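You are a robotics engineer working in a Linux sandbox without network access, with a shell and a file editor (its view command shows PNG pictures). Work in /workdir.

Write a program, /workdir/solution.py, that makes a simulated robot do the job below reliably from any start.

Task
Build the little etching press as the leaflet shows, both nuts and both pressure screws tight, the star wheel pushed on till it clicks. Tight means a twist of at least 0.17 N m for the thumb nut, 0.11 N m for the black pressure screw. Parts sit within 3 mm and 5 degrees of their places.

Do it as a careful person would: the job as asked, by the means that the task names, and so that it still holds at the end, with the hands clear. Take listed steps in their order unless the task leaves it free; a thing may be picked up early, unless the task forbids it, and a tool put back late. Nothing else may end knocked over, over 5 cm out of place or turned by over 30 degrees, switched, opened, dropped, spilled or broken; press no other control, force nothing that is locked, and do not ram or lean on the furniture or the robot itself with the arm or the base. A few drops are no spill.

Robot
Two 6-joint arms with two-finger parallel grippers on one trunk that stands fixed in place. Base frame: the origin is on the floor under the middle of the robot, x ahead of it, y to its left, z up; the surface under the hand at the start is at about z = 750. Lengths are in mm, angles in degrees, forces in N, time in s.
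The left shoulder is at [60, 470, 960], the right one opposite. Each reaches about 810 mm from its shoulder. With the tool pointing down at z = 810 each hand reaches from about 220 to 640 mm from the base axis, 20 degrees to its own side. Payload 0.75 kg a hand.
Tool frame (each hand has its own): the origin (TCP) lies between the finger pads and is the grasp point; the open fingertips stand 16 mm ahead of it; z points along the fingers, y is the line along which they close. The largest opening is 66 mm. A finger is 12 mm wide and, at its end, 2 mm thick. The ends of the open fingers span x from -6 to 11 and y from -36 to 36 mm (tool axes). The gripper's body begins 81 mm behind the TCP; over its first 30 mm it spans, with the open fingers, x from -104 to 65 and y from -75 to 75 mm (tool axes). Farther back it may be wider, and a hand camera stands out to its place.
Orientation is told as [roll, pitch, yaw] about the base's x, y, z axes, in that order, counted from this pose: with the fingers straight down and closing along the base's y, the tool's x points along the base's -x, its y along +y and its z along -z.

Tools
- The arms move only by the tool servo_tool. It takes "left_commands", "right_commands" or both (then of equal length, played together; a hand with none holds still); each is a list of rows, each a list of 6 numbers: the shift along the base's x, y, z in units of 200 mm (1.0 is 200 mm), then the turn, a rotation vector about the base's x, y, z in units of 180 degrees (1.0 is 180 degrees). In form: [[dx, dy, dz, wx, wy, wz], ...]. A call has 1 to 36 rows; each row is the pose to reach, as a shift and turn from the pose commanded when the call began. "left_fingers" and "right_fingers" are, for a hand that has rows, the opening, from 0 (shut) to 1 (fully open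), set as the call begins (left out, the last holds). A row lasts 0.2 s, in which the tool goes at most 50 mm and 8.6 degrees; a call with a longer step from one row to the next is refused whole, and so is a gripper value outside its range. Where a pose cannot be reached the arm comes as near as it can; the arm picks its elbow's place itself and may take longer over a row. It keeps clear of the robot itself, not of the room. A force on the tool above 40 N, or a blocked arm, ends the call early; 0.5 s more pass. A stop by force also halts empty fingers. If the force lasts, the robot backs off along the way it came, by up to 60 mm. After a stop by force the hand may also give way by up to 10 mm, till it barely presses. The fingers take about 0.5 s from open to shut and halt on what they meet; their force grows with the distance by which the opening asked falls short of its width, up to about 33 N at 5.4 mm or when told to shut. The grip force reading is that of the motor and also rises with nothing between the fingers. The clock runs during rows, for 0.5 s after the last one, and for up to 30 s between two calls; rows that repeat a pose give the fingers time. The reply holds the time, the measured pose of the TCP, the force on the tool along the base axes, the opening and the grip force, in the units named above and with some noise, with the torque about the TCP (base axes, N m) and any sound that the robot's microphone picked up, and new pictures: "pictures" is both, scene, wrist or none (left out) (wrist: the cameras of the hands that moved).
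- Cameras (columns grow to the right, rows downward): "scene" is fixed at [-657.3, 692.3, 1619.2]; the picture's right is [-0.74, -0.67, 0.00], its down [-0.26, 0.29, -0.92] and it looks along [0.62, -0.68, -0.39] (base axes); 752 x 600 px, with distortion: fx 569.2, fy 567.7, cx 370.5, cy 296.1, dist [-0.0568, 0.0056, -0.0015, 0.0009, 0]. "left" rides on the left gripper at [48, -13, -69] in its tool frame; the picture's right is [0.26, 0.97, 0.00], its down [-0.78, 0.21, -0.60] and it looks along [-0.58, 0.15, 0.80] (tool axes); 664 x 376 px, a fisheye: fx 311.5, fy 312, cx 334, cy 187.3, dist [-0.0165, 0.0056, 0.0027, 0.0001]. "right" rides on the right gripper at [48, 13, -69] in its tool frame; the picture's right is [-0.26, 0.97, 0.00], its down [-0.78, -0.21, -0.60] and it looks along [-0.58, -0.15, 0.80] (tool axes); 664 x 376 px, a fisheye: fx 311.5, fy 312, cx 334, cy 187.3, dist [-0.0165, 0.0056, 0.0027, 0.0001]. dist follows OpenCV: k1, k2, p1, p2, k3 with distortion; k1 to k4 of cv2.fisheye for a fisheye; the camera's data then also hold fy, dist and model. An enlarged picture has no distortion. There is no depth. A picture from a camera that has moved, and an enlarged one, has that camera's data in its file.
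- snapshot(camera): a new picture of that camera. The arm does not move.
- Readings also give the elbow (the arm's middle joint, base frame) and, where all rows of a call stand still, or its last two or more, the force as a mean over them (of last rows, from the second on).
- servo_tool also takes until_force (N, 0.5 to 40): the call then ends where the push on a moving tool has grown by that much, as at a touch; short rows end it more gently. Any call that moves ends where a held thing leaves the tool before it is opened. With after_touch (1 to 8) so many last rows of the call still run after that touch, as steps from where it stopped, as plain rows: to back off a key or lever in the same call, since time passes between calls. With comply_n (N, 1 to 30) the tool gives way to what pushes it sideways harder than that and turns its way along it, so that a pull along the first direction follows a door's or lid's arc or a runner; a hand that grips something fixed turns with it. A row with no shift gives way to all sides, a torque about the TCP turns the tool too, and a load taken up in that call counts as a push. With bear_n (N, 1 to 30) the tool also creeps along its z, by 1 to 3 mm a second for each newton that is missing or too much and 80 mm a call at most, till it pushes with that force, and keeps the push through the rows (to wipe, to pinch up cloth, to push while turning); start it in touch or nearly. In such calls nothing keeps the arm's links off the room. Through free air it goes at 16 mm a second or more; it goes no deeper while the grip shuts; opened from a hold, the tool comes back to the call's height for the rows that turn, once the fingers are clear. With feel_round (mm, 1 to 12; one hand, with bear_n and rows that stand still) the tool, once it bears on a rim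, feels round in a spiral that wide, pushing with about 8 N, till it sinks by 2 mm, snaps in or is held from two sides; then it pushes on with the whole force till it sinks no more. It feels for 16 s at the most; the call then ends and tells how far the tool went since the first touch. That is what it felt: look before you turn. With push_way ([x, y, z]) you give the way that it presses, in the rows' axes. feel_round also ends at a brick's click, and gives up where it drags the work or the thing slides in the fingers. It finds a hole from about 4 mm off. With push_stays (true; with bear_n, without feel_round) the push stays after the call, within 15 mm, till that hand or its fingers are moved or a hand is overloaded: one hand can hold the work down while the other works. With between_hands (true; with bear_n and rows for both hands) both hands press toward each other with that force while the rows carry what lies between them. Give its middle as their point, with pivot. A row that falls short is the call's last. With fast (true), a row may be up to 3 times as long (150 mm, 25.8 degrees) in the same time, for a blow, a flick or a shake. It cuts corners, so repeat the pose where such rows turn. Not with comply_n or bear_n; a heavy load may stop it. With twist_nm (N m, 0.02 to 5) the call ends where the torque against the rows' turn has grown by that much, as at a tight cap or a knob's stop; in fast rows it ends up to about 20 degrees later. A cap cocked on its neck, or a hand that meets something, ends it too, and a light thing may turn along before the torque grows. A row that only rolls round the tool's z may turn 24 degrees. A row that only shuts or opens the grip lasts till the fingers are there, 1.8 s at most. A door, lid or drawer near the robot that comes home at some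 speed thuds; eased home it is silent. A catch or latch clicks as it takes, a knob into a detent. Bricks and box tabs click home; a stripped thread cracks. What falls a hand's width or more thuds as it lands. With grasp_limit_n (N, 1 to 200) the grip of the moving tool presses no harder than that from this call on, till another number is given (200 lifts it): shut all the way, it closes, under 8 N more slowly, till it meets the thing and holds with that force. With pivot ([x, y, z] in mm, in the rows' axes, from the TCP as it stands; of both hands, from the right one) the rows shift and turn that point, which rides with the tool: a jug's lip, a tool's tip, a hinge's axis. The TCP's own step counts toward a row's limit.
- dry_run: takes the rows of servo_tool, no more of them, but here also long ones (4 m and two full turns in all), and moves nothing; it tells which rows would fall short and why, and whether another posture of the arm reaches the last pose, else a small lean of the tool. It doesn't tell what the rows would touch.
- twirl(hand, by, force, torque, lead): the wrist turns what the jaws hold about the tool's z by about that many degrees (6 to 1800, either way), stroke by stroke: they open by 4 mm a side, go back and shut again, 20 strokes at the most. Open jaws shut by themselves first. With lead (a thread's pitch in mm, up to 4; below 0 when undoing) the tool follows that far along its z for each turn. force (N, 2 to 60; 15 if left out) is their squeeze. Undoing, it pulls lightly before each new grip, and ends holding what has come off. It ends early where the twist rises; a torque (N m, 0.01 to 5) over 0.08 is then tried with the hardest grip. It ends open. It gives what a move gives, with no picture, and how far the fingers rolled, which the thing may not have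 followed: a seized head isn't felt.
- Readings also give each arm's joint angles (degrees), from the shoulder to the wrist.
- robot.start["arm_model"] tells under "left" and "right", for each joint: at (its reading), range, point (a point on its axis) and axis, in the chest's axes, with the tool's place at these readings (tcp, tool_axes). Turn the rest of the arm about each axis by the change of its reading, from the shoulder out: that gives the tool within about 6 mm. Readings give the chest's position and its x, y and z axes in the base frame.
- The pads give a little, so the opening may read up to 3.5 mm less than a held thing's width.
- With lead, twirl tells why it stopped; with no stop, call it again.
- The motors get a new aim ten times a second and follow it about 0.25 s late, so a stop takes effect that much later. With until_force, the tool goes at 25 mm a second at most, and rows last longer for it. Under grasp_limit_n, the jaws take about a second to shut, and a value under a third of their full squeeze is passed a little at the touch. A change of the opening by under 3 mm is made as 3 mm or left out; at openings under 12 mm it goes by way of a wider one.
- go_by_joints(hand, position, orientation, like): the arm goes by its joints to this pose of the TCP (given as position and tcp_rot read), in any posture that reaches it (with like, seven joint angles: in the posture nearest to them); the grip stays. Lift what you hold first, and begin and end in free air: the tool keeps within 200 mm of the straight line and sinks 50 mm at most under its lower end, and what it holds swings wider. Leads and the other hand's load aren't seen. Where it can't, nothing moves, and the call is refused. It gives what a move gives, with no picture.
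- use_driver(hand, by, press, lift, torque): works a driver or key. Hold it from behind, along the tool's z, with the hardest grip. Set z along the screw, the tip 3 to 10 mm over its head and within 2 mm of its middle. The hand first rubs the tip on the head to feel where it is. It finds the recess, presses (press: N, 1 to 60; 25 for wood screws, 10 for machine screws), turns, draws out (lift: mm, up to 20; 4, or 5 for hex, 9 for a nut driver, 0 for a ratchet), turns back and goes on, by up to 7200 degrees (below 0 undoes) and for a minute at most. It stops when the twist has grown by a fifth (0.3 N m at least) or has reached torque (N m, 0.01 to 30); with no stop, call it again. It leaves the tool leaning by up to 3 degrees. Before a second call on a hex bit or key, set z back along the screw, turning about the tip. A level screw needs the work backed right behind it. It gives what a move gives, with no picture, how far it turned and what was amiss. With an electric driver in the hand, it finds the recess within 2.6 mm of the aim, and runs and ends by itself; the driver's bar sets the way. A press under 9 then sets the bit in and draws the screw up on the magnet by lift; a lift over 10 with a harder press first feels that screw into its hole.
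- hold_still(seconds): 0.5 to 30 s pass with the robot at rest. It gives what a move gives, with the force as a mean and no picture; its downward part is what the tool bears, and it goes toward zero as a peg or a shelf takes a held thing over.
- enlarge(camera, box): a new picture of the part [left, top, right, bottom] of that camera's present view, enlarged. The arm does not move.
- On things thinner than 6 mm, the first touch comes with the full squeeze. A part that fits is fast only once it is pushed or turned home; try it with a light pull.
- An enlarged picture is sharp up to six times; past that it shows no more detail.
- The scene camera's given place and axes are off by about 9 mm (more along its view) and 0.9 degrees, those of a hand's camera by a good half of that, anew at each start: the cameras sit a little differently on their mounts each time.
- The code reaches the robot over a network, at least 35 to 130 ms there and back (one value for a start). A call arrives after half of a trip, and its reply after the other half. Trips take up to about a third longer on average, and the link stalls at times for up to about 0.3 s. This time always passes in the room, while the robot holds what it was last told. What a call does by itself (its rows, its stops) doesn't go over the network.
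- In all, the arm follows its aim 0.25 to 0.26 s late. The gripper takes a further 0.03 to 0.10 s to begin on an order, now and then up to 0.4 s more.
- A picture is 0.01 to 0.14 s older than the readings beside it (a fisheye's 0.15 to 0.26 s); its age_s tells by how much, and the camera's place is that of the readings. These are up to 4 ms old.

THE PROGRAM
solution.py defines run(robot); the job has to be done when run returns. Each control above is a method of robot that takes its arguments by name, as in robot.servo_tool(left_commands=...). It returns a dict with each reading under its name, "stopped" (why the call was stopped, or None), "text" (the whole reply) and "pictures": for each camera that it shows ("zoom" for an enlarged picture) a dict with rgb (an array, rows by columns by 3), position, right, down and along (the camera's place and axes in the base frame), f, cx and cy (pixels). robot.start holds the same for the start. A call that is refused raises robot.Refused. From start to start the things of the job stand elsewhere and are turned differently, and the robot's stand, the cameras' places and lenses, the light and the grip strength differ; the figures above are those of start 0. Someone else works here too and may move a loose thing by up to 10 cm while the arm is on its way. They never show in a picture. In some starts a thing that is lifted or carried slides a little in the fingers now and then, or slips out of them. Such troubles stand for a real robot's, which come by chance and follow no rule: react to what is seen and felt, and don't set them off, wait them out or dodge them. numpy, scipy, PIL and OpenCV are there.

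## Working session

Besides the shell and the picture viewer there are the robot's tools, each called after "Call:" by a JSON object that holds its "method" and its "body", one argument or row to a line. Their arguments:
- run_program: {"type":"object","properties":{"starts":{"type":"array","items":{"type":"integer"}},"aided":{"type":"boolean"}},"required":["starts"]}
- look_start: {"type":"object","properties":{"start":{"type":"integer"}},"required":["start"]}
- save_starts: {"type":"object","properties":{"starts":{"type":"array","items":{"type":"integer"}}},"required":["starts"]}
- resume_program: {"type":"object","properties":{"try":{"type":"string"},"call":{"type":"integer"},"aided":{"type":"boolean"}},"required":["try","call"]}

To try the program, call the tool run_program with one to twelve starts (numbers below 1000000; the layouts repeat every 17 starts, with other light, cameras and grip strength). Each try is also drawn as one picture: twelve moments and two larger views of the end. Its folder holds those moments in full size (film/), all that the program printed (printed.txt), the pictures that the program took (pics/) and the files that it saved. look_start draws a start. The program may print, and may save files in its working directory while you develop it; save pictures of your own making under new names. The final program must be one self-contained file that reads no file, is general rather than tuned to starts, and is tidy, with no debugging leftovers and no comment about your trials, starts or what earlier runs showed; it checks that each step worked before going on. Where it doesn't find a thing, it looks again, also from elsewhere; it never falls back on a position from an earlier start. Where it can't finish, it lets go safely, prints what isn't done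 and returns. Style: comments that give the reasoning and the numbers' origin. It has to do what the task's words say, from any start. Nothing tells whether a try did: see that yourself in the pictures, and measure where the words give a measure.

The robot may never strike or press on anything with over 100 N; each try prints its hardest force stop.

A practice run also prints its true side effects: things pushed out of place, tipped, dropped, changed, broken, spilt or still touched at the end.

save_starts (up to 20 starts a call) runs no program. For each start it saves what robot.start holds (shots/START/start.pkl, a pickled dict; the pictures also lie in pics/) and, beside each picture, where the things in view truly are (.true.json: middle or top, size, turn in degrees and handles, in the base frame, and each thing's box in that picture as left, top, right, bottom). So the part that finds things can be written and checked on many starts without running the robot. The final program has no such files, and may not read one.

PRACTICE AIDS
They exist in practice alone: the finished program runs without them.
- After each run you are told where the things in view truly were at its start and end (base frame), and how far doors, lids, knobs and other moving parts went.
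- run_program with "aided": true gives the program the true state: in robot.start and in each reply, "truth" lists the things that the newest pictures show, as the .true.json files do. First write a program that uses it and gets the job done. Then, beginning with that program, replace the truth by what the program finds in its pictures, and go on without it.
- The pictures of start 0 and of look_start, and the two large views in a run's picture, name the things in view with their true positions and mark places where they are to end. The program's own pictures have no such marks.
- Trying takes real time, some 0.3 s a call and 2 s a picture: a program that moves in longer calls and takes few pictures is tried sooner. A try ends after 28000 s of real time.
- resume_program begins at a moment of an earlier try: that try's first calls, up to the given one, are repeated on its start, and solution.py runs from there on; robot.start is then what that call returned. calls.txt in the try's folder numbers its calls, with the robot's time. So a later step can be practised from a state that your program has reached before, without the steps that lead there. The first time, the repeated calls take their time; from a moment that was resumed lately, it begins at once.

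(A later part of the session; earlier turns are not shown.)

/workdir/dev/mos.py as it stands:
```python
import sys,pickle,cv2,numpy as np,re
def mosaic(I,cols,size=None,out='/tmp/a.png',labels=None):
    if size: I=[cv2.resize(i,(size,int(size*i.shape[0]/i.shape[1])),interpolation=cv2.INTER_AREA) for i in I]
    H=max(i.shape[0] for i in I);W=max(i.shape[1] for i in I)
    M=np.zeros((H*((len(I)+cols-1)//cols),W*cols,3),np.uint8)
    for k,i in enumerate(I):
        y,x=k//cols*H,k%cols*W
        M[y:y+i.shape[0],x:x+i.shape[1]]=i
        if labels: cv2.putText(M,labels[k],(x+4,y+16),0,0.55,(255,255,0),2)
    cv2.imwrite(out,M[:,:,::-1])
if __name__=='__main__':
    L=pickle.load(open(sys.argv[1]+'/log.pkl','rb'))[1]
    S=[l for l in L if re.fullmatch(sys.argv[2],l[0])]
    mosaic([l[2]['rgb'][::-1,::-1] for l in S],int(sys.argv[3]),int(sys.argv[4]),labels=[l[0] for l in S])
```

```bash
cd /workdir/runs; for d in 047_*; do echo "== $d"; grep -n "TROUBLE\|no way\|dry run\|adrift\|centred\|rocked" $d/notes.txt | cut -c1-150 | awk '{$1=$1};1' | grep -v "rocked" ; grep -c rocked $d/notes.txt; done
```

```text
== 047_start68
1:1| adrift False [ 0. 1.2 0.6 -0. -0.01 0. ]
2:1| adrift False [ 0. 1.06 0.6 -0. -0. 0. ]
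526:126| centred ['bed'] 2 0.88 0.39
565:128| centred ['bed'] 0 1.01 0.43
571:129| centred ['felt'] 0 0.81 0.3
582:131| centred ['bed', 'felt'] 0 0.97 0.49
659:140| TROUBLE the tall bearing block lies otherwise than was planned for
724:145| TROUBLE the crosshead does not go in
783:149| adrift True [-0.27 -1.33 1.38 0.11 -0.62 -0.16]
934:157| adrift False [-0.18 -1.34 0.71 0.06 -0.22 -0.35]
947:158| adrift True [-0.2 -0.59 -0.49 0.68 0.41 -1.11]
1095:166| adrift False [-0.29 -1.32 0.11 0.08 -0.33 0.58]
1101:167| adrift True [ 0.05 0.69 0.36 -1.03 -0.06 0.95]
1123:172| adrift True [ 0.19 -0.24 -1.16 0.14 0.55 0.13]
1146:176| centred ['bed', 'felt'] 2 1.07 0.53
1179:178| TROUBLE the pressure screw does not go in
1370:188| adrift False [-0.22 -1.29 0.6 0.22 -0.46 -0.3 ]
1522:204| adrift False [-0.23 -1.15 -0.17 0.08 -0.02 0.87]
1602:213| centred ['bed', 'felt'] 1 1.07 0.18
2
== 047_start70
1:1| adrift False [ 0. 0.89 0.6 0. -0.01 0. ]
2:1| adrift False [ 0. 1.36 0.58 -0. -0.01 0. ]
124:101| TROUBLE the pressure screw is not where it was
325:124| TROUBLE the bed keeps sliding in the fingers
356:131| TROUBLE no grip gets the bed to its seat
362:141| adrift True [-0.37 1.24 -1.45 0.77 0.46 -1.06]
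377:150| TROUBLE the bed is not where it was
382:151| TROUBLE the bed lies otherwise than was planned for
423:154| TROUBLE the bed lies otherwise than was planned for
446:157| centred ['bed'] 2 1.01 0.54
485:159| centred ['bed'] 0 0.77 0.61
499:163| TROUBLE the fingers have not shut squarely on the part
521:167| centred ['felt'] 2 1.51 0.27
557:171| centred ['bed', 'felt'] 1 1.79 0.3
593:173| adrift True [-0.33 -1.23 1.18 0.15 -0.41 -0.13]
689:185| TROUBLE the tall bearing block does not go in
691:186| adrift True [ 0.18 0.6 -1.45 -0.34 0.8 0.55]
924:200| adrift False [-0.37 0.43 -0.98 0.09 0.21 0.6 ]
1063:208| adrift False [-0.24 -0.82 -0.5 0.16 -0.02 0.33]
1111:214| centred ['bed', 'felt'] 2 1.87 0.45
1267:233| adrift False [-0.19 0.35 -0.33 0.09 -0.3 0.54]
1304:239| TROUBLE the pressure screw is not where it was
1402:254| adrift False [-0.4 0.44 -0.34 0.02 -0.2 0.75]
1514:270| centred ['bed', 'felt'] 1 2.08 0.85
3
== 047_start71
1:1| adrift False [ 0. 1.29 0.6 -0. -0.01 0. ]
2:1| adrift False [ 0. 0.94 0.6 0. -0.01 0. ]
135:93| adrift True [-0.67 0.03 0.32 0.52 0.38 -1.02]
308:144| adrift True [ 0.33 -1.15 1.27 -0.28 -0.45 0.52]
444:152| TROUBLE the left arm was stopped: stopped in row 11 (left hand): the held thing left the tool; the commanded pose is now the measured one
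445:152| adrift False [ 0. -0.3 -0.75 -0.17 0.32 -0.11]
447:158| adrift True [-0.45 1.22 -1.69 -0.3 1.05 0.71]
458:171| TROUBLE no grip gets the bed to its seat
467:182| TROUBLE no grip gets the bed to its seat
469:184| adrift True [ 0.3 1.28 -1.28 -0.09 0.43 -0.01]
475:191| TROUBLE no grip gets the bed to its seat
543:208| TROUBLE the bed does not go in
624:219| centred ['bed'] 3 0.27 0.38
665:221| centred ['bed'] 0 0.63 0.28
671:222| centred ['felt'] 0 0.71 0.06
682:223| centred ['bed', 'felt'] 0 0.67 0.34
920:242| adrift False [ 0.01 -0.95 -0.53 -0.11 0.03 0.25]
1029:250| adrift False [-0.29 0.43 -0.46 0.08 0.09 0.26]
1077:258| centred ['bed', 'felt'] 2 1.05 0.32
1257:286| adrift False [-0.33 0.82 -0.98 0.13 0.43 0.73]
1357:296| adrift False [-0.37 0.72 -0.83 0.05 0.25 0.41]
1370:297| dry run refuses [ -1.74 46.97 79.4 33.78 41.17 -75.98] [ 72.51 40.6 100.91 -76.57 50.68 -48.26] 17 right hand would fall short: row
1371:297| TROUBLE there is no way to bring the star wheel
1373:298| dry run refuses [ -1.76 46.95 79.37 33.89 41.2 -76.05] [ 72.51 40.6 100.91 -76.57 50.68 -48.26] 17 right hand would fall short: row
1374:298| TROUBLE there is no way to bring the star wheel
1376:298| dry run refuses [ -1.74 46.91 79.34 33.83 41.19 -76.06] [ 72.51 40.6 100.91 -76.57 50.68 -48.26] 17 right hand would fall short: row
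1377:298| TROUBLE there is no way to bring the star wheel
1506:319| centred ['bed', 'felt'] 2 1.98 0.51
4
== 047_start74
1:1| adrift False [ 0. 1.15 0.6 -0. -0.01 0. ]
2:1| adrift False [ 0. 0.88 0.6 0. -0. 0. ]
390:100| centred ['bed'] 1 0.76 0.77
429:102| centred ['bed'] 0 1.34 0.75
450:105| centred ['felt'] 1 1.31 0.54
461:107| centred ['bed', 'felt'] 0 1.22 0.72
763:128| adrift False [-0.26 -0.73 -0.75 0.14 0.32 0.16]
776:129| TROUBLE the right arm was stopped: stopped in row 8 (right hand): the held thing left the tool; the commanded pose is now the measured one
777:129| adrift False [-0.02 0.01 -0.17 0.01 0.3 -0.11]
915:140| centred ['bed', 'felt'] 0 1.14 0.88
920:140| adrift False [-0.23 -0.73 -0.33 0.02 -0.13 -0.04]
1064:156| adrift False [-0.29 0.73 -0.75 0.14 0.19 0.73]
1160:166| adrift False [ 0.01 -0.88 -0.15 -0.13 -0.33 0.24]
1220:172| centred ['bed', 'felt'] 0 2.3 0.64
3
== 047_start75
1:1| adrift False [ 0. 0.93 0.6 0. -0.01 0. ]
2:1| adrift False [ 0. 0.99 0.6 -0. -0.01 0. ]
50:34| adrift True [-0.21 1.63 -1.91 0.35 0.61 -0.68]
119:83| adrift True [ 0.73 0.14 -0.53 -0.83 -0.46 1.49]
120:86| adrift True [ 0.17 1.82 -2.05 -0.1 0.91 0.31]
409:120| adrift True [ 0.13 -0.14 -1.42 0.1 0.62 -0.34]
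425:122| centred ['bed'] 2 0.78 0.16
464:124| centred ['bed'] 0 0.96 0.53
470:124| centred ['felt'] 0 0.92 0.03
481:126| centred ['bed', 'felt'] 0 0.89 0.43
630:138| TROUBLE the fingers do not get to their place
669:142| TROUBLE the thumb nut is not where it was put
670:142| adrift True [-0.13 -0.67 0.79 -0.32 -0.46 1.06]
671:142| adrift True [-0.27 -1.07 1.17 0.21 -0.55 0. ]
672:144| adrift True [-0.08 0.04 1.26 0.1 -0.64 -0.1 ]
673:146| adrift True [ 1.24 -0.25 0.3 -0.34 -0.07 1.02]
676:155| adrift True [-0.36 1.29 -1.47 0.43 0.37 -0.94]
850:173| adrift False [-0.17 -2.27 1.73 -0.19 -1.15 -0.02]
851:179| adrift True [ 0.51 0.64 -0.9 -0.18 0.04 1.17]
852:184| adrift True [-0.17 -1.02 1.44 -0.06 -0.42 -0.9 ]
853:186| adrift True [ 0.07 -1.02 0.12 -0.13 0.92 0.8 ]
855:189| adrift True [ 0.56 -0.54 0.89 -0.5 -0.3 1.12]
856:189| adrift True [-0.41 0.34 0.6 -0.73 -0.74 1. ]
858:191| adrift True [ 0.52 -0.13 0.61 -0.71 -0.4 1.03]
0
== 047_start76
1:1| adrift False [ 0. 0.74 0.6 -0. -0. 0. ]
2:1| adrift False [ 0. 1.38 0.58 -0. -0.01 0. ]
336:93| centred ['bed'] 1 0.82 0.3
375:95| centred ['bed'] 0 1.02 0.49
381:96| centred ['felt'] 0 0.93 0.14
392:97| centred ['bed', 'felt'] 0 0.99 0.37
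588:116| adrift True [ 0.23 -1.44 1.03 0.15 -0.79 -0.31]
705:121| adrift False [-0.27 0.44 -0.4 -0.01 -0.11 0.89]
817:127| centred ['bed', 'felt'] 0 1.0 0.19
822:127| adrift False [-0.36 -0.74 -0.93 0.12 0.15 0.83]
962:140| adrift False [-0.42 0.95 -1.44 0.22 0.81 0.84]
1059:154| adrift False [-0.24 0.66 -0.76 -0.07 0.16 0.58]
1130:159| adrift True [-0.64 -0.47 -0.17 -0.1 0.99 -0.19]
1133:159| TROUBLE the left arm was stopped: stopped in row 9 (left hand): the arm was blocked; the commanded pose is now the measured one
1135:159| dry run refuses [ 49.1 67.35 5.09 21.43 66.61 126.58] [ 5. -15. 110. 0. 80. 126.58] 18 right hand would fall short: row
1136:159| dry run refuses [ 49.1 67.35 5.09 21.43 66.61 126.58] [ 5. -15. 110. 0. 80. 0.] 18 right hand would fall short: row 1, 2, 3, 4,
1137:159| dry run refuses [ 49.1 67.35 5.09 21.43 66.61 126.58] [ 20. -15. 110. 0. 80. 126.58] 16 right hand would fall short: row
1138:159| dry run refuses [ 49.1 67.35 5.09 21.43 66.61 126.58] [ 20. -15. 110. 0. 80. 0.] 17 right hand would fall short: row 1, 2, 3, 4,
1139:159| dry run refuses [ 49.1 67.35 5.09 21.43 66.61 126.58] [ 35. -15. 110. 0. 80. 126.58] 15 right hand would fall short: row
1140:159| dry run refuses [ 49.1 67.35 5.09 21.43 66.61 126.58] [ 35. -15. 110. 0. 80. 0.] 18 right hand would fall short: row 1, 2, 3, 4,
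1154:162| dry run refuses [ 49.1 67.35 5.09 21.43 66.61 126.58] [ 5. -15. 110. 0. 80. 126.58] 18 right hand would fall short: row
1155:162| dry run refuses [ 49.1 67.35 5.09 21.43 66.61 126.58] [ 5. -15. 110. 0. 80. 0.] 18 right hand would fall short: row 1, 2, 3, 4,
1156:162| dry run refuses [ 49.1 67.35 5.09 21.43 66.61 126.58] [ 20. -15. 110. 0. 80. 126.58] 16 right hand would fall short: row
1157:162| dry run refuses [ 49.1 67.35 5.09 21.43 66.61 126.58] [ 20. -15. 110. 0. 80. 0.] 17 right hand would fall short: row 1, 2, 3, 4,
1158:162| dry run refuses [ 49.1 67.35 5.09 21.43 66.61 126.58] [ 35. -15. 110. 0. 80. 126.58] 15 right hand would fall short: row
1159:162| dry run refuses [ 49.1 67.35 5.09 21.43 66.61 126.58] [ 35. -15. 110. 0. 80. 0.] 18 right hand would fall short: row 1, 2, 3, 4,
1160:162| adrift False [-0.24 -1.03 0.63 0.61 -0.37 -0.4 ]
1183:165| centred ['bed', 'felt'] 1 1.23 0.15
1185:165| dry run refuses [ 49.1 67.35 5.09 21.43 66.61 126.58] [ 5. -15. 110. 0. 80. 126.58] 18 right hand would fall short: row
1186:165| dry run refuses [ 49.1 67.35 5.09 21.43 66.61 126.58] [ 5. -15. 110. 0. 80. 0.] 18 right hand would fall short: row 1, 2, 3, 4,
1187:165| dry run refuses [ 49.1 67.35 5.09 21.43 66.61 126.58] [ 20. -15. 110. 0. 80. 126.58] 16 right hand would fall short: row
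1188:165| dry run refuses [ 49.1 67.35 5.09 21.43 66.61 126.58] [ 20. -15. 110. 0. 80. 0.] 17 right hand would fall short: row 1, 2, 3, 4,
1189:165| dry run refuses [ 49.1 67.35 5.09 21.43 66.61 126.58] [ 35. -15. 110. 0. 80. 126.58] 15 right hand would fall short: row
1190:165| dry run refuses [ 49.1 67.35 5.09 21.43 66.61 126.58] [ 35. -15. 110. 0. 80. 0.] 18 right hand would fall short: row 1, 2, 3, 4,
3
== 047_start77
1:1| adrift False [ 0. 0.73 0.59 -0. -0. 0. ]
2:1| adrift False [ 0. 1.26 0.59 -0. -0.01 0. ]
387:110| centred ['bed'] 1 0.76 0.44
429:112| centred ['bed'] 0 1.02 0.56
460:117| TROUBLE the fingers have not shut squarely on the part
474:121| TROUBLE the fingers have not shut squarely on the part
488:125| TROUBLE the fingers have not shut squarely on the part
502:128| TROUBLE the fingers have not shut squarely on the part
508:129| centred ['felt'] 5 3.75 1.46
541:135| centred ['bed', 'felt'] 1 1.38 0.21
855:159| adrift False [-0.3 -0.26 1.24 0.07 -1.15 0.35]
868:160| adrift True [ 0. -0.62 -0.17 0.94 0.3 -1.07]
958:166| adrift False [-0.18 -1.01 -0.58 -0.17 0.05 0.07]
968:169| centred ['bed', 'felt'] 0 0.89 0.79
1124:190| adrift False [-0.27 0.4 -0.16 0.05 -0.18 0.8 ]
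1251:206| adrift False [-0.42 0.71 -0.81 0.23 0.27 0.46]
1338:216| centred ['bed', 'felt'] 0 1.34 0.62
3
== 047_start78
1:1| adrift False [ 0. 0.69 0.6 -0. -0. 0. ]
2:1| adrift False [ 0. 1.34 0.6 -0. -0.01 0. ]
449:104| centred ['bed'] 1 0.07 0.27
489:106| centred ['bed'] 0 0.5 0.23
495:107| centred ['felt'] 0 0.71 0.04
506:108| centred ['bed', 'felt'] 0 0.7 0.25
852:140| adrift False [-0.24 -0.08 -2.57 0.03 1.11 1.07]
962:146| adrift False [-0.32 0.33 -0.52 0.09 0.03 0.47]
968:147| centred ['bed', 'felt'] 0 0.5 0.57
1128:168| adrift False [-0.16 -0.74 -1.27 -0.17 0.47 0.89]
1249:183| adrift False [-0.39 0.89 -1.17 0.2 0.46 0.37]
1330:190| adrift True [ 0.2 -0.48 -1.44 -1.05 1. 1.49]
1344:193| centred ['bed', 'felt'] 0 1.62 0.29
4
== 047_start79
1:1| adrift False [ 0. 0.78 0.6 -0. -0.01 0. ]
2:1| adrift False [ 0. 1.47 0.58 -0. -0.01 0. ]
364:100| centred ['bed'] 2 0.58 0.43
405:104| centred ['bed'] 0 1.26 0.46
434:108| centred ['felt'] 1 1.14 0.09
445:111| centred ['bed', 'felt'] 0 1.18 0.12
618:127| TROUBLE the fingers do not get to their place
720:136| adrift False [-0.11 -0.6 -1.02 -0.11 0.3 0.05]
733:137| TROUBLE the fingers do not get to their place
864:148| adrift False [-0.33 -0.87 -0.58 -0.04 -0.03 0.55]
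902:156| centred ['bed', 'felt'] 1 1.18 0.11
1010:167| adrift False [-0.37 0.14 0.23 0.05 -0.38 0.54]
1023:168| adrift True [ 0.17 -1.11 1.19 0.06 -0.39 -0.16]
1109:176| adrift False [-0.23 -0.69 -0.82 0.09 0.26 -0.09]
1122:177| dry run refuses [-50.05 73.08 35.65 -13.02 26.34 17.89] [-69.2 33.29 110.9 75.47 43.09 47.98] 30 left hand would fall short: row 2
1123:177| TROUBLE there is no way to bring the star wheel
1125:177| dry run refuses [-50.06 73.05 35.61 -12.97 26.41 17.84] [-71.11 38.04 102.88 64.88 53.99 66.86] 17 left hand would fall short: row 1
1126:177| TROUBLE there is no way to bring the star wheel
1128:178| dry run refuses [-50.1 72.96 35.68 -12.69 26.38 17.56] [-66.86 30.36 118.49 95.11 35.45 20.64] 31 left hand would fall short: row 3
1129:178| TROUBLE there is no way to bring the star wheel
1131:178| dry run refuses [-50.1 72.9 35.78 -12.77 26.25 17.63] [-71.11 38.04 102.88 64.88 53.99 66.86] 17 left hand would fall short: row 1
1132:178| TROUBLE there is no way to bring the star wheel
1134:178| dry run refuses [-50.12 72.86 35.78 -12.73 26.28 17.58] [-66.86 30.36 118.49 95.11 35.45 20.64] 31 left hand would fall short: row 3
1135:178| TROUBLE there is no way to bring the star wheel
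1208:188| centred ['bed', 'felt'] 0 1.84 0.57
3
== 047_start80
1:1| adrift False [ 0. 0.83 0.6 -0. -0.01 0. ]
2:1| adrift False [ 0. 1.32 0.58 -0. -0.01 0. ]
10:4| adrift True [-0.27 0.23 0.76 -0.01 -0.35 1.05]
19:7| adrift True [-0.18 -0.52 0.19 -0.37 -0.4 1.11]
409:116| centred ['bed'] 1 0.4 0.28
448:118| centred ['bed'] 0 0.91 0.11
454:119| centred ['felt'] 0 0.89 0.3
465:120| centred ['bed', 'felt'] 0 0.88 0.35
588:135| TROUBLE the right arm was stopped: stopped in row 9 (right hand): the held thing left the tool; the commanded pose is now the measured one
589:135| adrift False [ 0.02 -0.21 -0.01 0.23 0.01 0.02]
823:153| adrift False [-0.3 0.15 -0.92 0.04 0.45 0.61]
852:154| TROUBLE the thumb nut does not go in
951:160| adrift False [-0.31 -0.4 -0.55 0.05 -0.03 0.3 ]
995:166| centred ['bed', 'felt'] 2 1.33 0.24
1029:172| adrift True [-0.03 -0.91 0.96 1.06 0.07 -0.85]
1149:187| adrift False [-0.37 0.54 -1.41 0.24 0.73 0.3 ]
1175:189| adrift True [ 0.74 -0.09 0.63 -0.58 -0.48 1.03]
1275:202| adrift False [-0.34 0.59 -0.61 0.18 0.18 0.25]
1314:206| dry run refuses [-72.54 67.67 42.6 15.6 34.62 -19.04] [-73.2 41.71 98.62 78.66 52.13 50.38] 29 left hand would fall short: row 2
1315:206| TROUBLE there is no way to bring the star wheel
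1317:207| dry run refuses [-72.54 67.59 42.61 15.72 34.62 -19.22] [-73.2 41.71 98.62 78.66 52.13 50.38] 29 left hand would fall short: row 2
1318:207| TROUBLE there is no way to bring the star wheel
1320:207| dry run refuses [-72.5 67.62 42.41 15.44 34.75 -18.93] [-73.2 41.71 98.62 78.66 52.13 50.38] 29 left hand would fall short: row 2
1321:207| TROUBLE there is no way to bring the star wheel
1395:217| centred ['bed', 'felt'] 0 2.39 0.56
3
== 047_start81
1:1| adrift False [ 0. 0.74 0.6 0. -0. 0. ]
2:1| adrift False [ 0. 1.16 0.6 -0. -0.01 0. ]
12:5| adrift True [ 0.93 -0.47 0.45 -0.29 -0.02 1.17]
16:6| adrift True [-0.44 0.02 0.39 -0.84 -0.01 1.06]
161:83| TROUBLE the short bearing block is not where it was
365:106| centred ['bed'] 1 0.49 0.61
406:108| centred ['bed'] 0 0.04 0.37
427:111| centred ['felt'] 1 0.67 0.15
438:112| centred ['bed', 'felt'] 0 0.49 0.51
602:130| adrift True [-0.17 -0.36 -1.27 -0.07 0.76 -0.1 ]
615:131| TROUBLE the fingers do not get to their place
621:132| TROUBLE the thumb nut lies otherwise than was planned for
771:139| adrift False [-0.35 0.38 -0.24 -0.02 0.11 0.7 ]
774:140| TROUBLE the thumb nut lies otherwise than was planned for
880:146| adrift False [-0.33 -0.69 -1.03 0.03 0.47 0.2 ]
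886:148| centred ['bed', 'felt'] 0 0.75 1.13
1028:161| adrift False [-0.42 0.14 0.46 0.06 -0.75 0.23]
1124:174| adrift False [-0.19 0.49 -0.46 -0.05 0.13 0.74]
1151:177| adrift True [ 0.29 -0.96 0.26 0.02 -0.94 0.13]
1203:181| centred ['bed', 'felt'] 0 2.32 1.49
2
== 047_start84
1:1| adrift False [ 0. 1.04 0.6 -0. -0.01 0. ]
2:1| adrift False [ 0. 0.96 0.6 -0. -0. 0. ]
386:107| adrift True [-0.11 1.44 -0.49 0.17 0.52 -0.4 ]
438:113| centred ['bed'] 1 0.55 0.41
478:116| centred ['bed'] 0 1.09 0.25
508:121| TROUBLE the fingers have not shut squarely on the part
514:122| centred ['felt'] 2 0.7 1.66
525:123| centred ['bed', 'felt'] 0 0.78 1.7
529:123| adrift True [ 0.12 -1.49 1.47 0.15 -0.54 0.16]
696:135| TROUBLE the thumb nut does not go in
698:136| adrift True [ 0.36 -0.44 -1.32 -0.12 0.52 0.39]
934:145| adrift False [-0.19 -1.09 0.17 -0.43 0.06 0.41]
991:153| TROUBLE the thumb nut does not go in
1173:163| centred ['bed', 'felt'] 0 1.95 1.99
1178:163| adrift False [-0.13 -1.08 0.22 -0.02 0.01 0.01]
1521:181| adrift False [-0.21 -1.69 1.27 -0.15 -0.77 0.06]
1718:194| adrift False [-0.21 -1.65 1.47 -0.01 -1.2 -0.39]
1779:200| centred ['bed', 'felt'] 0 1.78 1.45
3
```

```bash
cd /workdir/runs; sed -n '612,680p' 047_start75/notes.txt | grep -v " pic " | cut -c1-210; sed -n '850,870p' 047_start75/notes.txt | cut -c1-200
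```

```text
136|   seated 0.69 1.28
136| SAVED crosshead 12 668 t 728.0 940.2 MB 217
136| plan thumb nut [-128.84 -365.24    1.8 ] take [inf  0.] finish [0.25 0.14] direct [ inf 0.28] best [ inf 0.28]
137| plan thumb nut [  67.5  -431.72   -8.77] take [inf  0.] finish [0.25 0.14] direct [ inf 0.28] best [ inf 0.28]
137| take right thumb nut lean 22.18 t 940.2
137|   locate thumb nut [0.47, 0.54, 0.54, 0.55, 0.53] 0.32 154 moved [-1.64 -0.09 -0.95  1.03  2.49  0.01] at [  66.17 -431.94   -9.73] TRUE [  66 -430   -6] yaw 12.0 tilt 24
137|   near 20 [ 0.51  0.97  1.52  0.05  0.05 -0.49]
138|   locate thumb nut [0.45, 0.45, 0.45, 0.45] 0.31 123 moved [-0.35 -0.1  -0.31  0.25 -0.01 -0.01] at [  65.81 -432.07  -10.03] TRUE [  66 -430   -6] yaw 12.0 tilt 24
138|   near 7 [-0.9   0.85 -1.58 -0.05  0.03  0.01]
138|   at [-0.7   0.64 -8.2  -0.68 -0.94 -0.03]
138|   at [-0.27  0.3  -8.21 -0.61 -0.64  0.08]
138|   at [-0.34  0.44 -8.14 -0.66 -0.74  0.16]
138|   at [-0.31  0.3  -8.12 -0.66 -0.74  0.16]
138|   at [-0.51  0.4  -8.1  -0.51 -0.55  0.08]
138|   at [-0.51  0.4  -8.1  -0.61 -0.64  0.08]
138| TROUBLE the fingers do not get to their place
138| plan thumb nut [-128.84 -365.24    1.8 ] take [inf  0.] finish [0.25 0.14] direct [ inf 0.28] best [ inf 0.28]
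138| plan thumb nut [  65.81 -432.07  -10.03] take [inf  0.] finish [0.25 0.14] direct [ inf 0.26] best [ inf 0.26]
138| take right thumb nut lean 20.72 t 972.0
139|   locate thumb nut [0.41, 0.44, 0.44, 0.45] 0.13 153 moved [ 0.74 -1.38  0.31 -4.59 -0.53  0.2 ] at [  66.5  -432.9    -9.79] TRUE [  66 -430   -6] yaw 12.0 tilt 24
139|   near 20 [-0.38 -1.94 -0.7   0.37 -0.02  0.04]
139|   locate thumb nut [0.45, 0.45, 0.45, 0.45] 0.19 123 moved [ 0.2   0.04 -0.17 -0.05 -0.22  0.02] at [  66.66 -432.86   -9.96] TRUE [  66 -430   -6] yaw 12.0 tilt 24
139|   near 7 [-0.55 -0.83 -1.49 -0.12 -0.03 -0.03]
139|   at [ 1.29 -1.85 -3.01  0.28  0.04 -0.04]
139|   at [ 1.51 -1.84 -2.35  0.43  0.24 -0.12]
139|   at [ 1.63 -1.56 -1.83  0.42  0.31  0.34]
139|   at [ 1.57 -1.47 -1.75  0.32  0.31  0.34]
139|   shut 24.5 25.0 32.9 [ 1.01 -0.48 -0.52  0.25  0.23  0.06]
139|   lifted 26.0 [3.64 2.59 4.27]
139|   inspect thumb nut 3 0.6 112 slid [  1.21   0.44   1.32  -0.97 -10.66  -0.45] w 24.5 at [  61.88 -433.57    9.82] TRUE [  62 -433   16] yaw 12.0 tilt 24
139| put [0.3] True [ 38.7  -20.29 119.5 ] lean 33.4
140|   inspect thumb nut 3 0.61 116 slid [ 0.23 -0.07  0.01  0.4  -1.06  0.27] w 24.5 at [ 37.79 -18.79 150.06] TRUE [ 36 -19 155] yaw 88.0 tilt 18
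140|   track [0.77, 0.77] 454 [-0.92  1.23 -0.02 -0.03 -0.    1.33] TRUE none
140|     in 15.5 [-0.38 -1.27 -1.18] [-0.12  0.07  0.03] [1.1 0.8 2.8]
140|     in 12.5 [1.15 2.39 0.58] [ 0.48 -0.19 -0.08] [0.6 0.5 1. ]
140|     in 10.0 [-0.75 -0.66 -1.93] [-0.21  0.27 -0.12] [ 5.3  6.6 -1.2]
140|     in 0.3 [-0.2  -0.05  2.93] [-0.27 -0.12  0.24] [-1.6 -2.1  3.1]
140|     in -0.7 [0.01 0.49 3.55] [-0.09 -0.21  0.16] [-0.5  0.4  2.6]
140|     in -2.7 [0.22 0.62 5.26] [-0.   -0.3   0.11] [-1.5 -0.1  3.6]
140|   inspect thumb nut 3 0.67 113 slid [ 0.35 -0.09 -0.31  0.42 -0.05  0.28] w 24.0 at [ 38.18 -17.12 129.07] TRUE [ 36 -18 134] yaw 90.0 tilt 15
140|   track [0.73, 0.74] 621 [-0.55  0.67  0.38 -0.01 -0.11  0.04] TRUE none
141|   locate thumb nut [0.26, 0.25, 0.25, 0.26] 0.08 165 moved [ 0.12  0.16 -0.17 -1.51  0.18  0.  ] at [ 38.17 -20.07 126.33] TRUE [ 22 -16 125] yaw 51.0 tilt 90
141|   locate thumb nut [0.13, 0.22, 0.23, 0.23] 0.08 196 moved [ 4.57  1.26  2.28  4.06 -0.15  0.  ] at [ 38.9  -15.7  128.76] TRUE [ 22 -16 125] yaw 51.0 tilt 90
142|   locate thumb nut [0.21, 0.24, 0.23, 0.25] 0.04 195 moved [-3.38 -1.55  3.12 -1.98 -2.44 -0.  ] at [ 38.78 -24.19 129.61] TRUE [ 22 -16 125] yaw 51.0 tilt 90
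142| TROUBLE the thumb nut is not where it was put
142| adrift True [-0.13 -0.67  0.79 -0.32 -0.46  1.06]
142| adrift True [-0.27 -1.07  1.17  0.21 -0.55  0.  ]
144| adrift True [-0.08  0.04  1.26  0.1  -0.64 -0.1 ]
146| adrift True [ 1.24 -0.25  0.3  -0.34 -0.07  1.02]
147| identify [  68.23 -108.12    5.  ] [('thumb', None), ('short', None)]
152| identify [103.63   0.33   5.  ] [('thumb', None), ('short', None)]
155| adrift True [-0.36  1.29 -1.47  0.43  0.37 -0.94]
162| identify [112.82 -75.55   5.  ] [('thumb', None), ('short', None)]
163| identify [134.87 -94.15   5.  ] [('thumb', None), ('short', None)]
166| plan thumb nut [-128.84 -365.24    1.8 ] take [inf  0.] finish [0.25 0.14] direct [ inf 0.28] best [ inf 0.28]
166| take right thumb nut lean 22.33 t 1296.5
173| adrift False [-0.17 -2.27  1.73 -0.19 -1.15 -0.02]
179| adrift True [ 0.51  0.64 -0.9  -0.18  0.04  1.17]
184| adrift True [-0.17 -1.02  1.44 -0.06 -0.42 -0.9 ]
186| adrift True [ 0.07 -1.02  0.12 -0.13  0.92  0.8 ]
188| identify [80.97 -7.23  5.  ] [('thumb', None), ('short', None)]
189| adrift True [ 0.56 -0.54  0.89 -0.5  -0.3   1.12]
189| adrift True [-0.41  0.34  0.6  -0.73 -0.74  1.  ]
191| identify [ 65.73 125.03   5.  ] [('thumb', None), ('short', None)]
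191| adrift True [ 0.52 -0.13  0.61 -0.71 -0.4   1.03]
```

```bash
cd /workdir/runs; sed -n '612,670p' 047_start75/notes.txt | grep " pic " | tr '\n' ' '; cd ../dev; cat km.py
```

```text
136|      pic 118 137|      pic 119 138|      pic 120 139|      pic 121 139|      pic 122 139|      pic 123 140|      pic 124 140|      pic 125 140|      pic 126 140|      pic 127 141|      pic 128 141|      pic 129 142|      pic 130 import sys,glob,cv2
from mos import mosaic
d=sys.argv[1];F=[glob.glob(f'/workdir/runs/{d}/k{int(n):03d}_*')[0] for n in sys.argv[2:]]
mosaic([cv2.resize(i,(int(460*i.shape[1]/i.shape[0]),460)) if i.shape[1]<=470 else cv2.resize(i,(460,int(460*i.shape[0]/i.shape[1]))) for i in [cv2.imread(f)[::-1,::-1,::-1] for f in F]],min(len(F),3),labels=[f.split('/')[-1] for f in F])
```

```bash
cd /workdir/dev; python km.py 047_start75 119 120 122 123 124 126 && ls -la /tmp/a.png
```

```text
-rw-r--r-- 1 agent agent 1419926 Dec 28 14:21 /tmp/a.png
```

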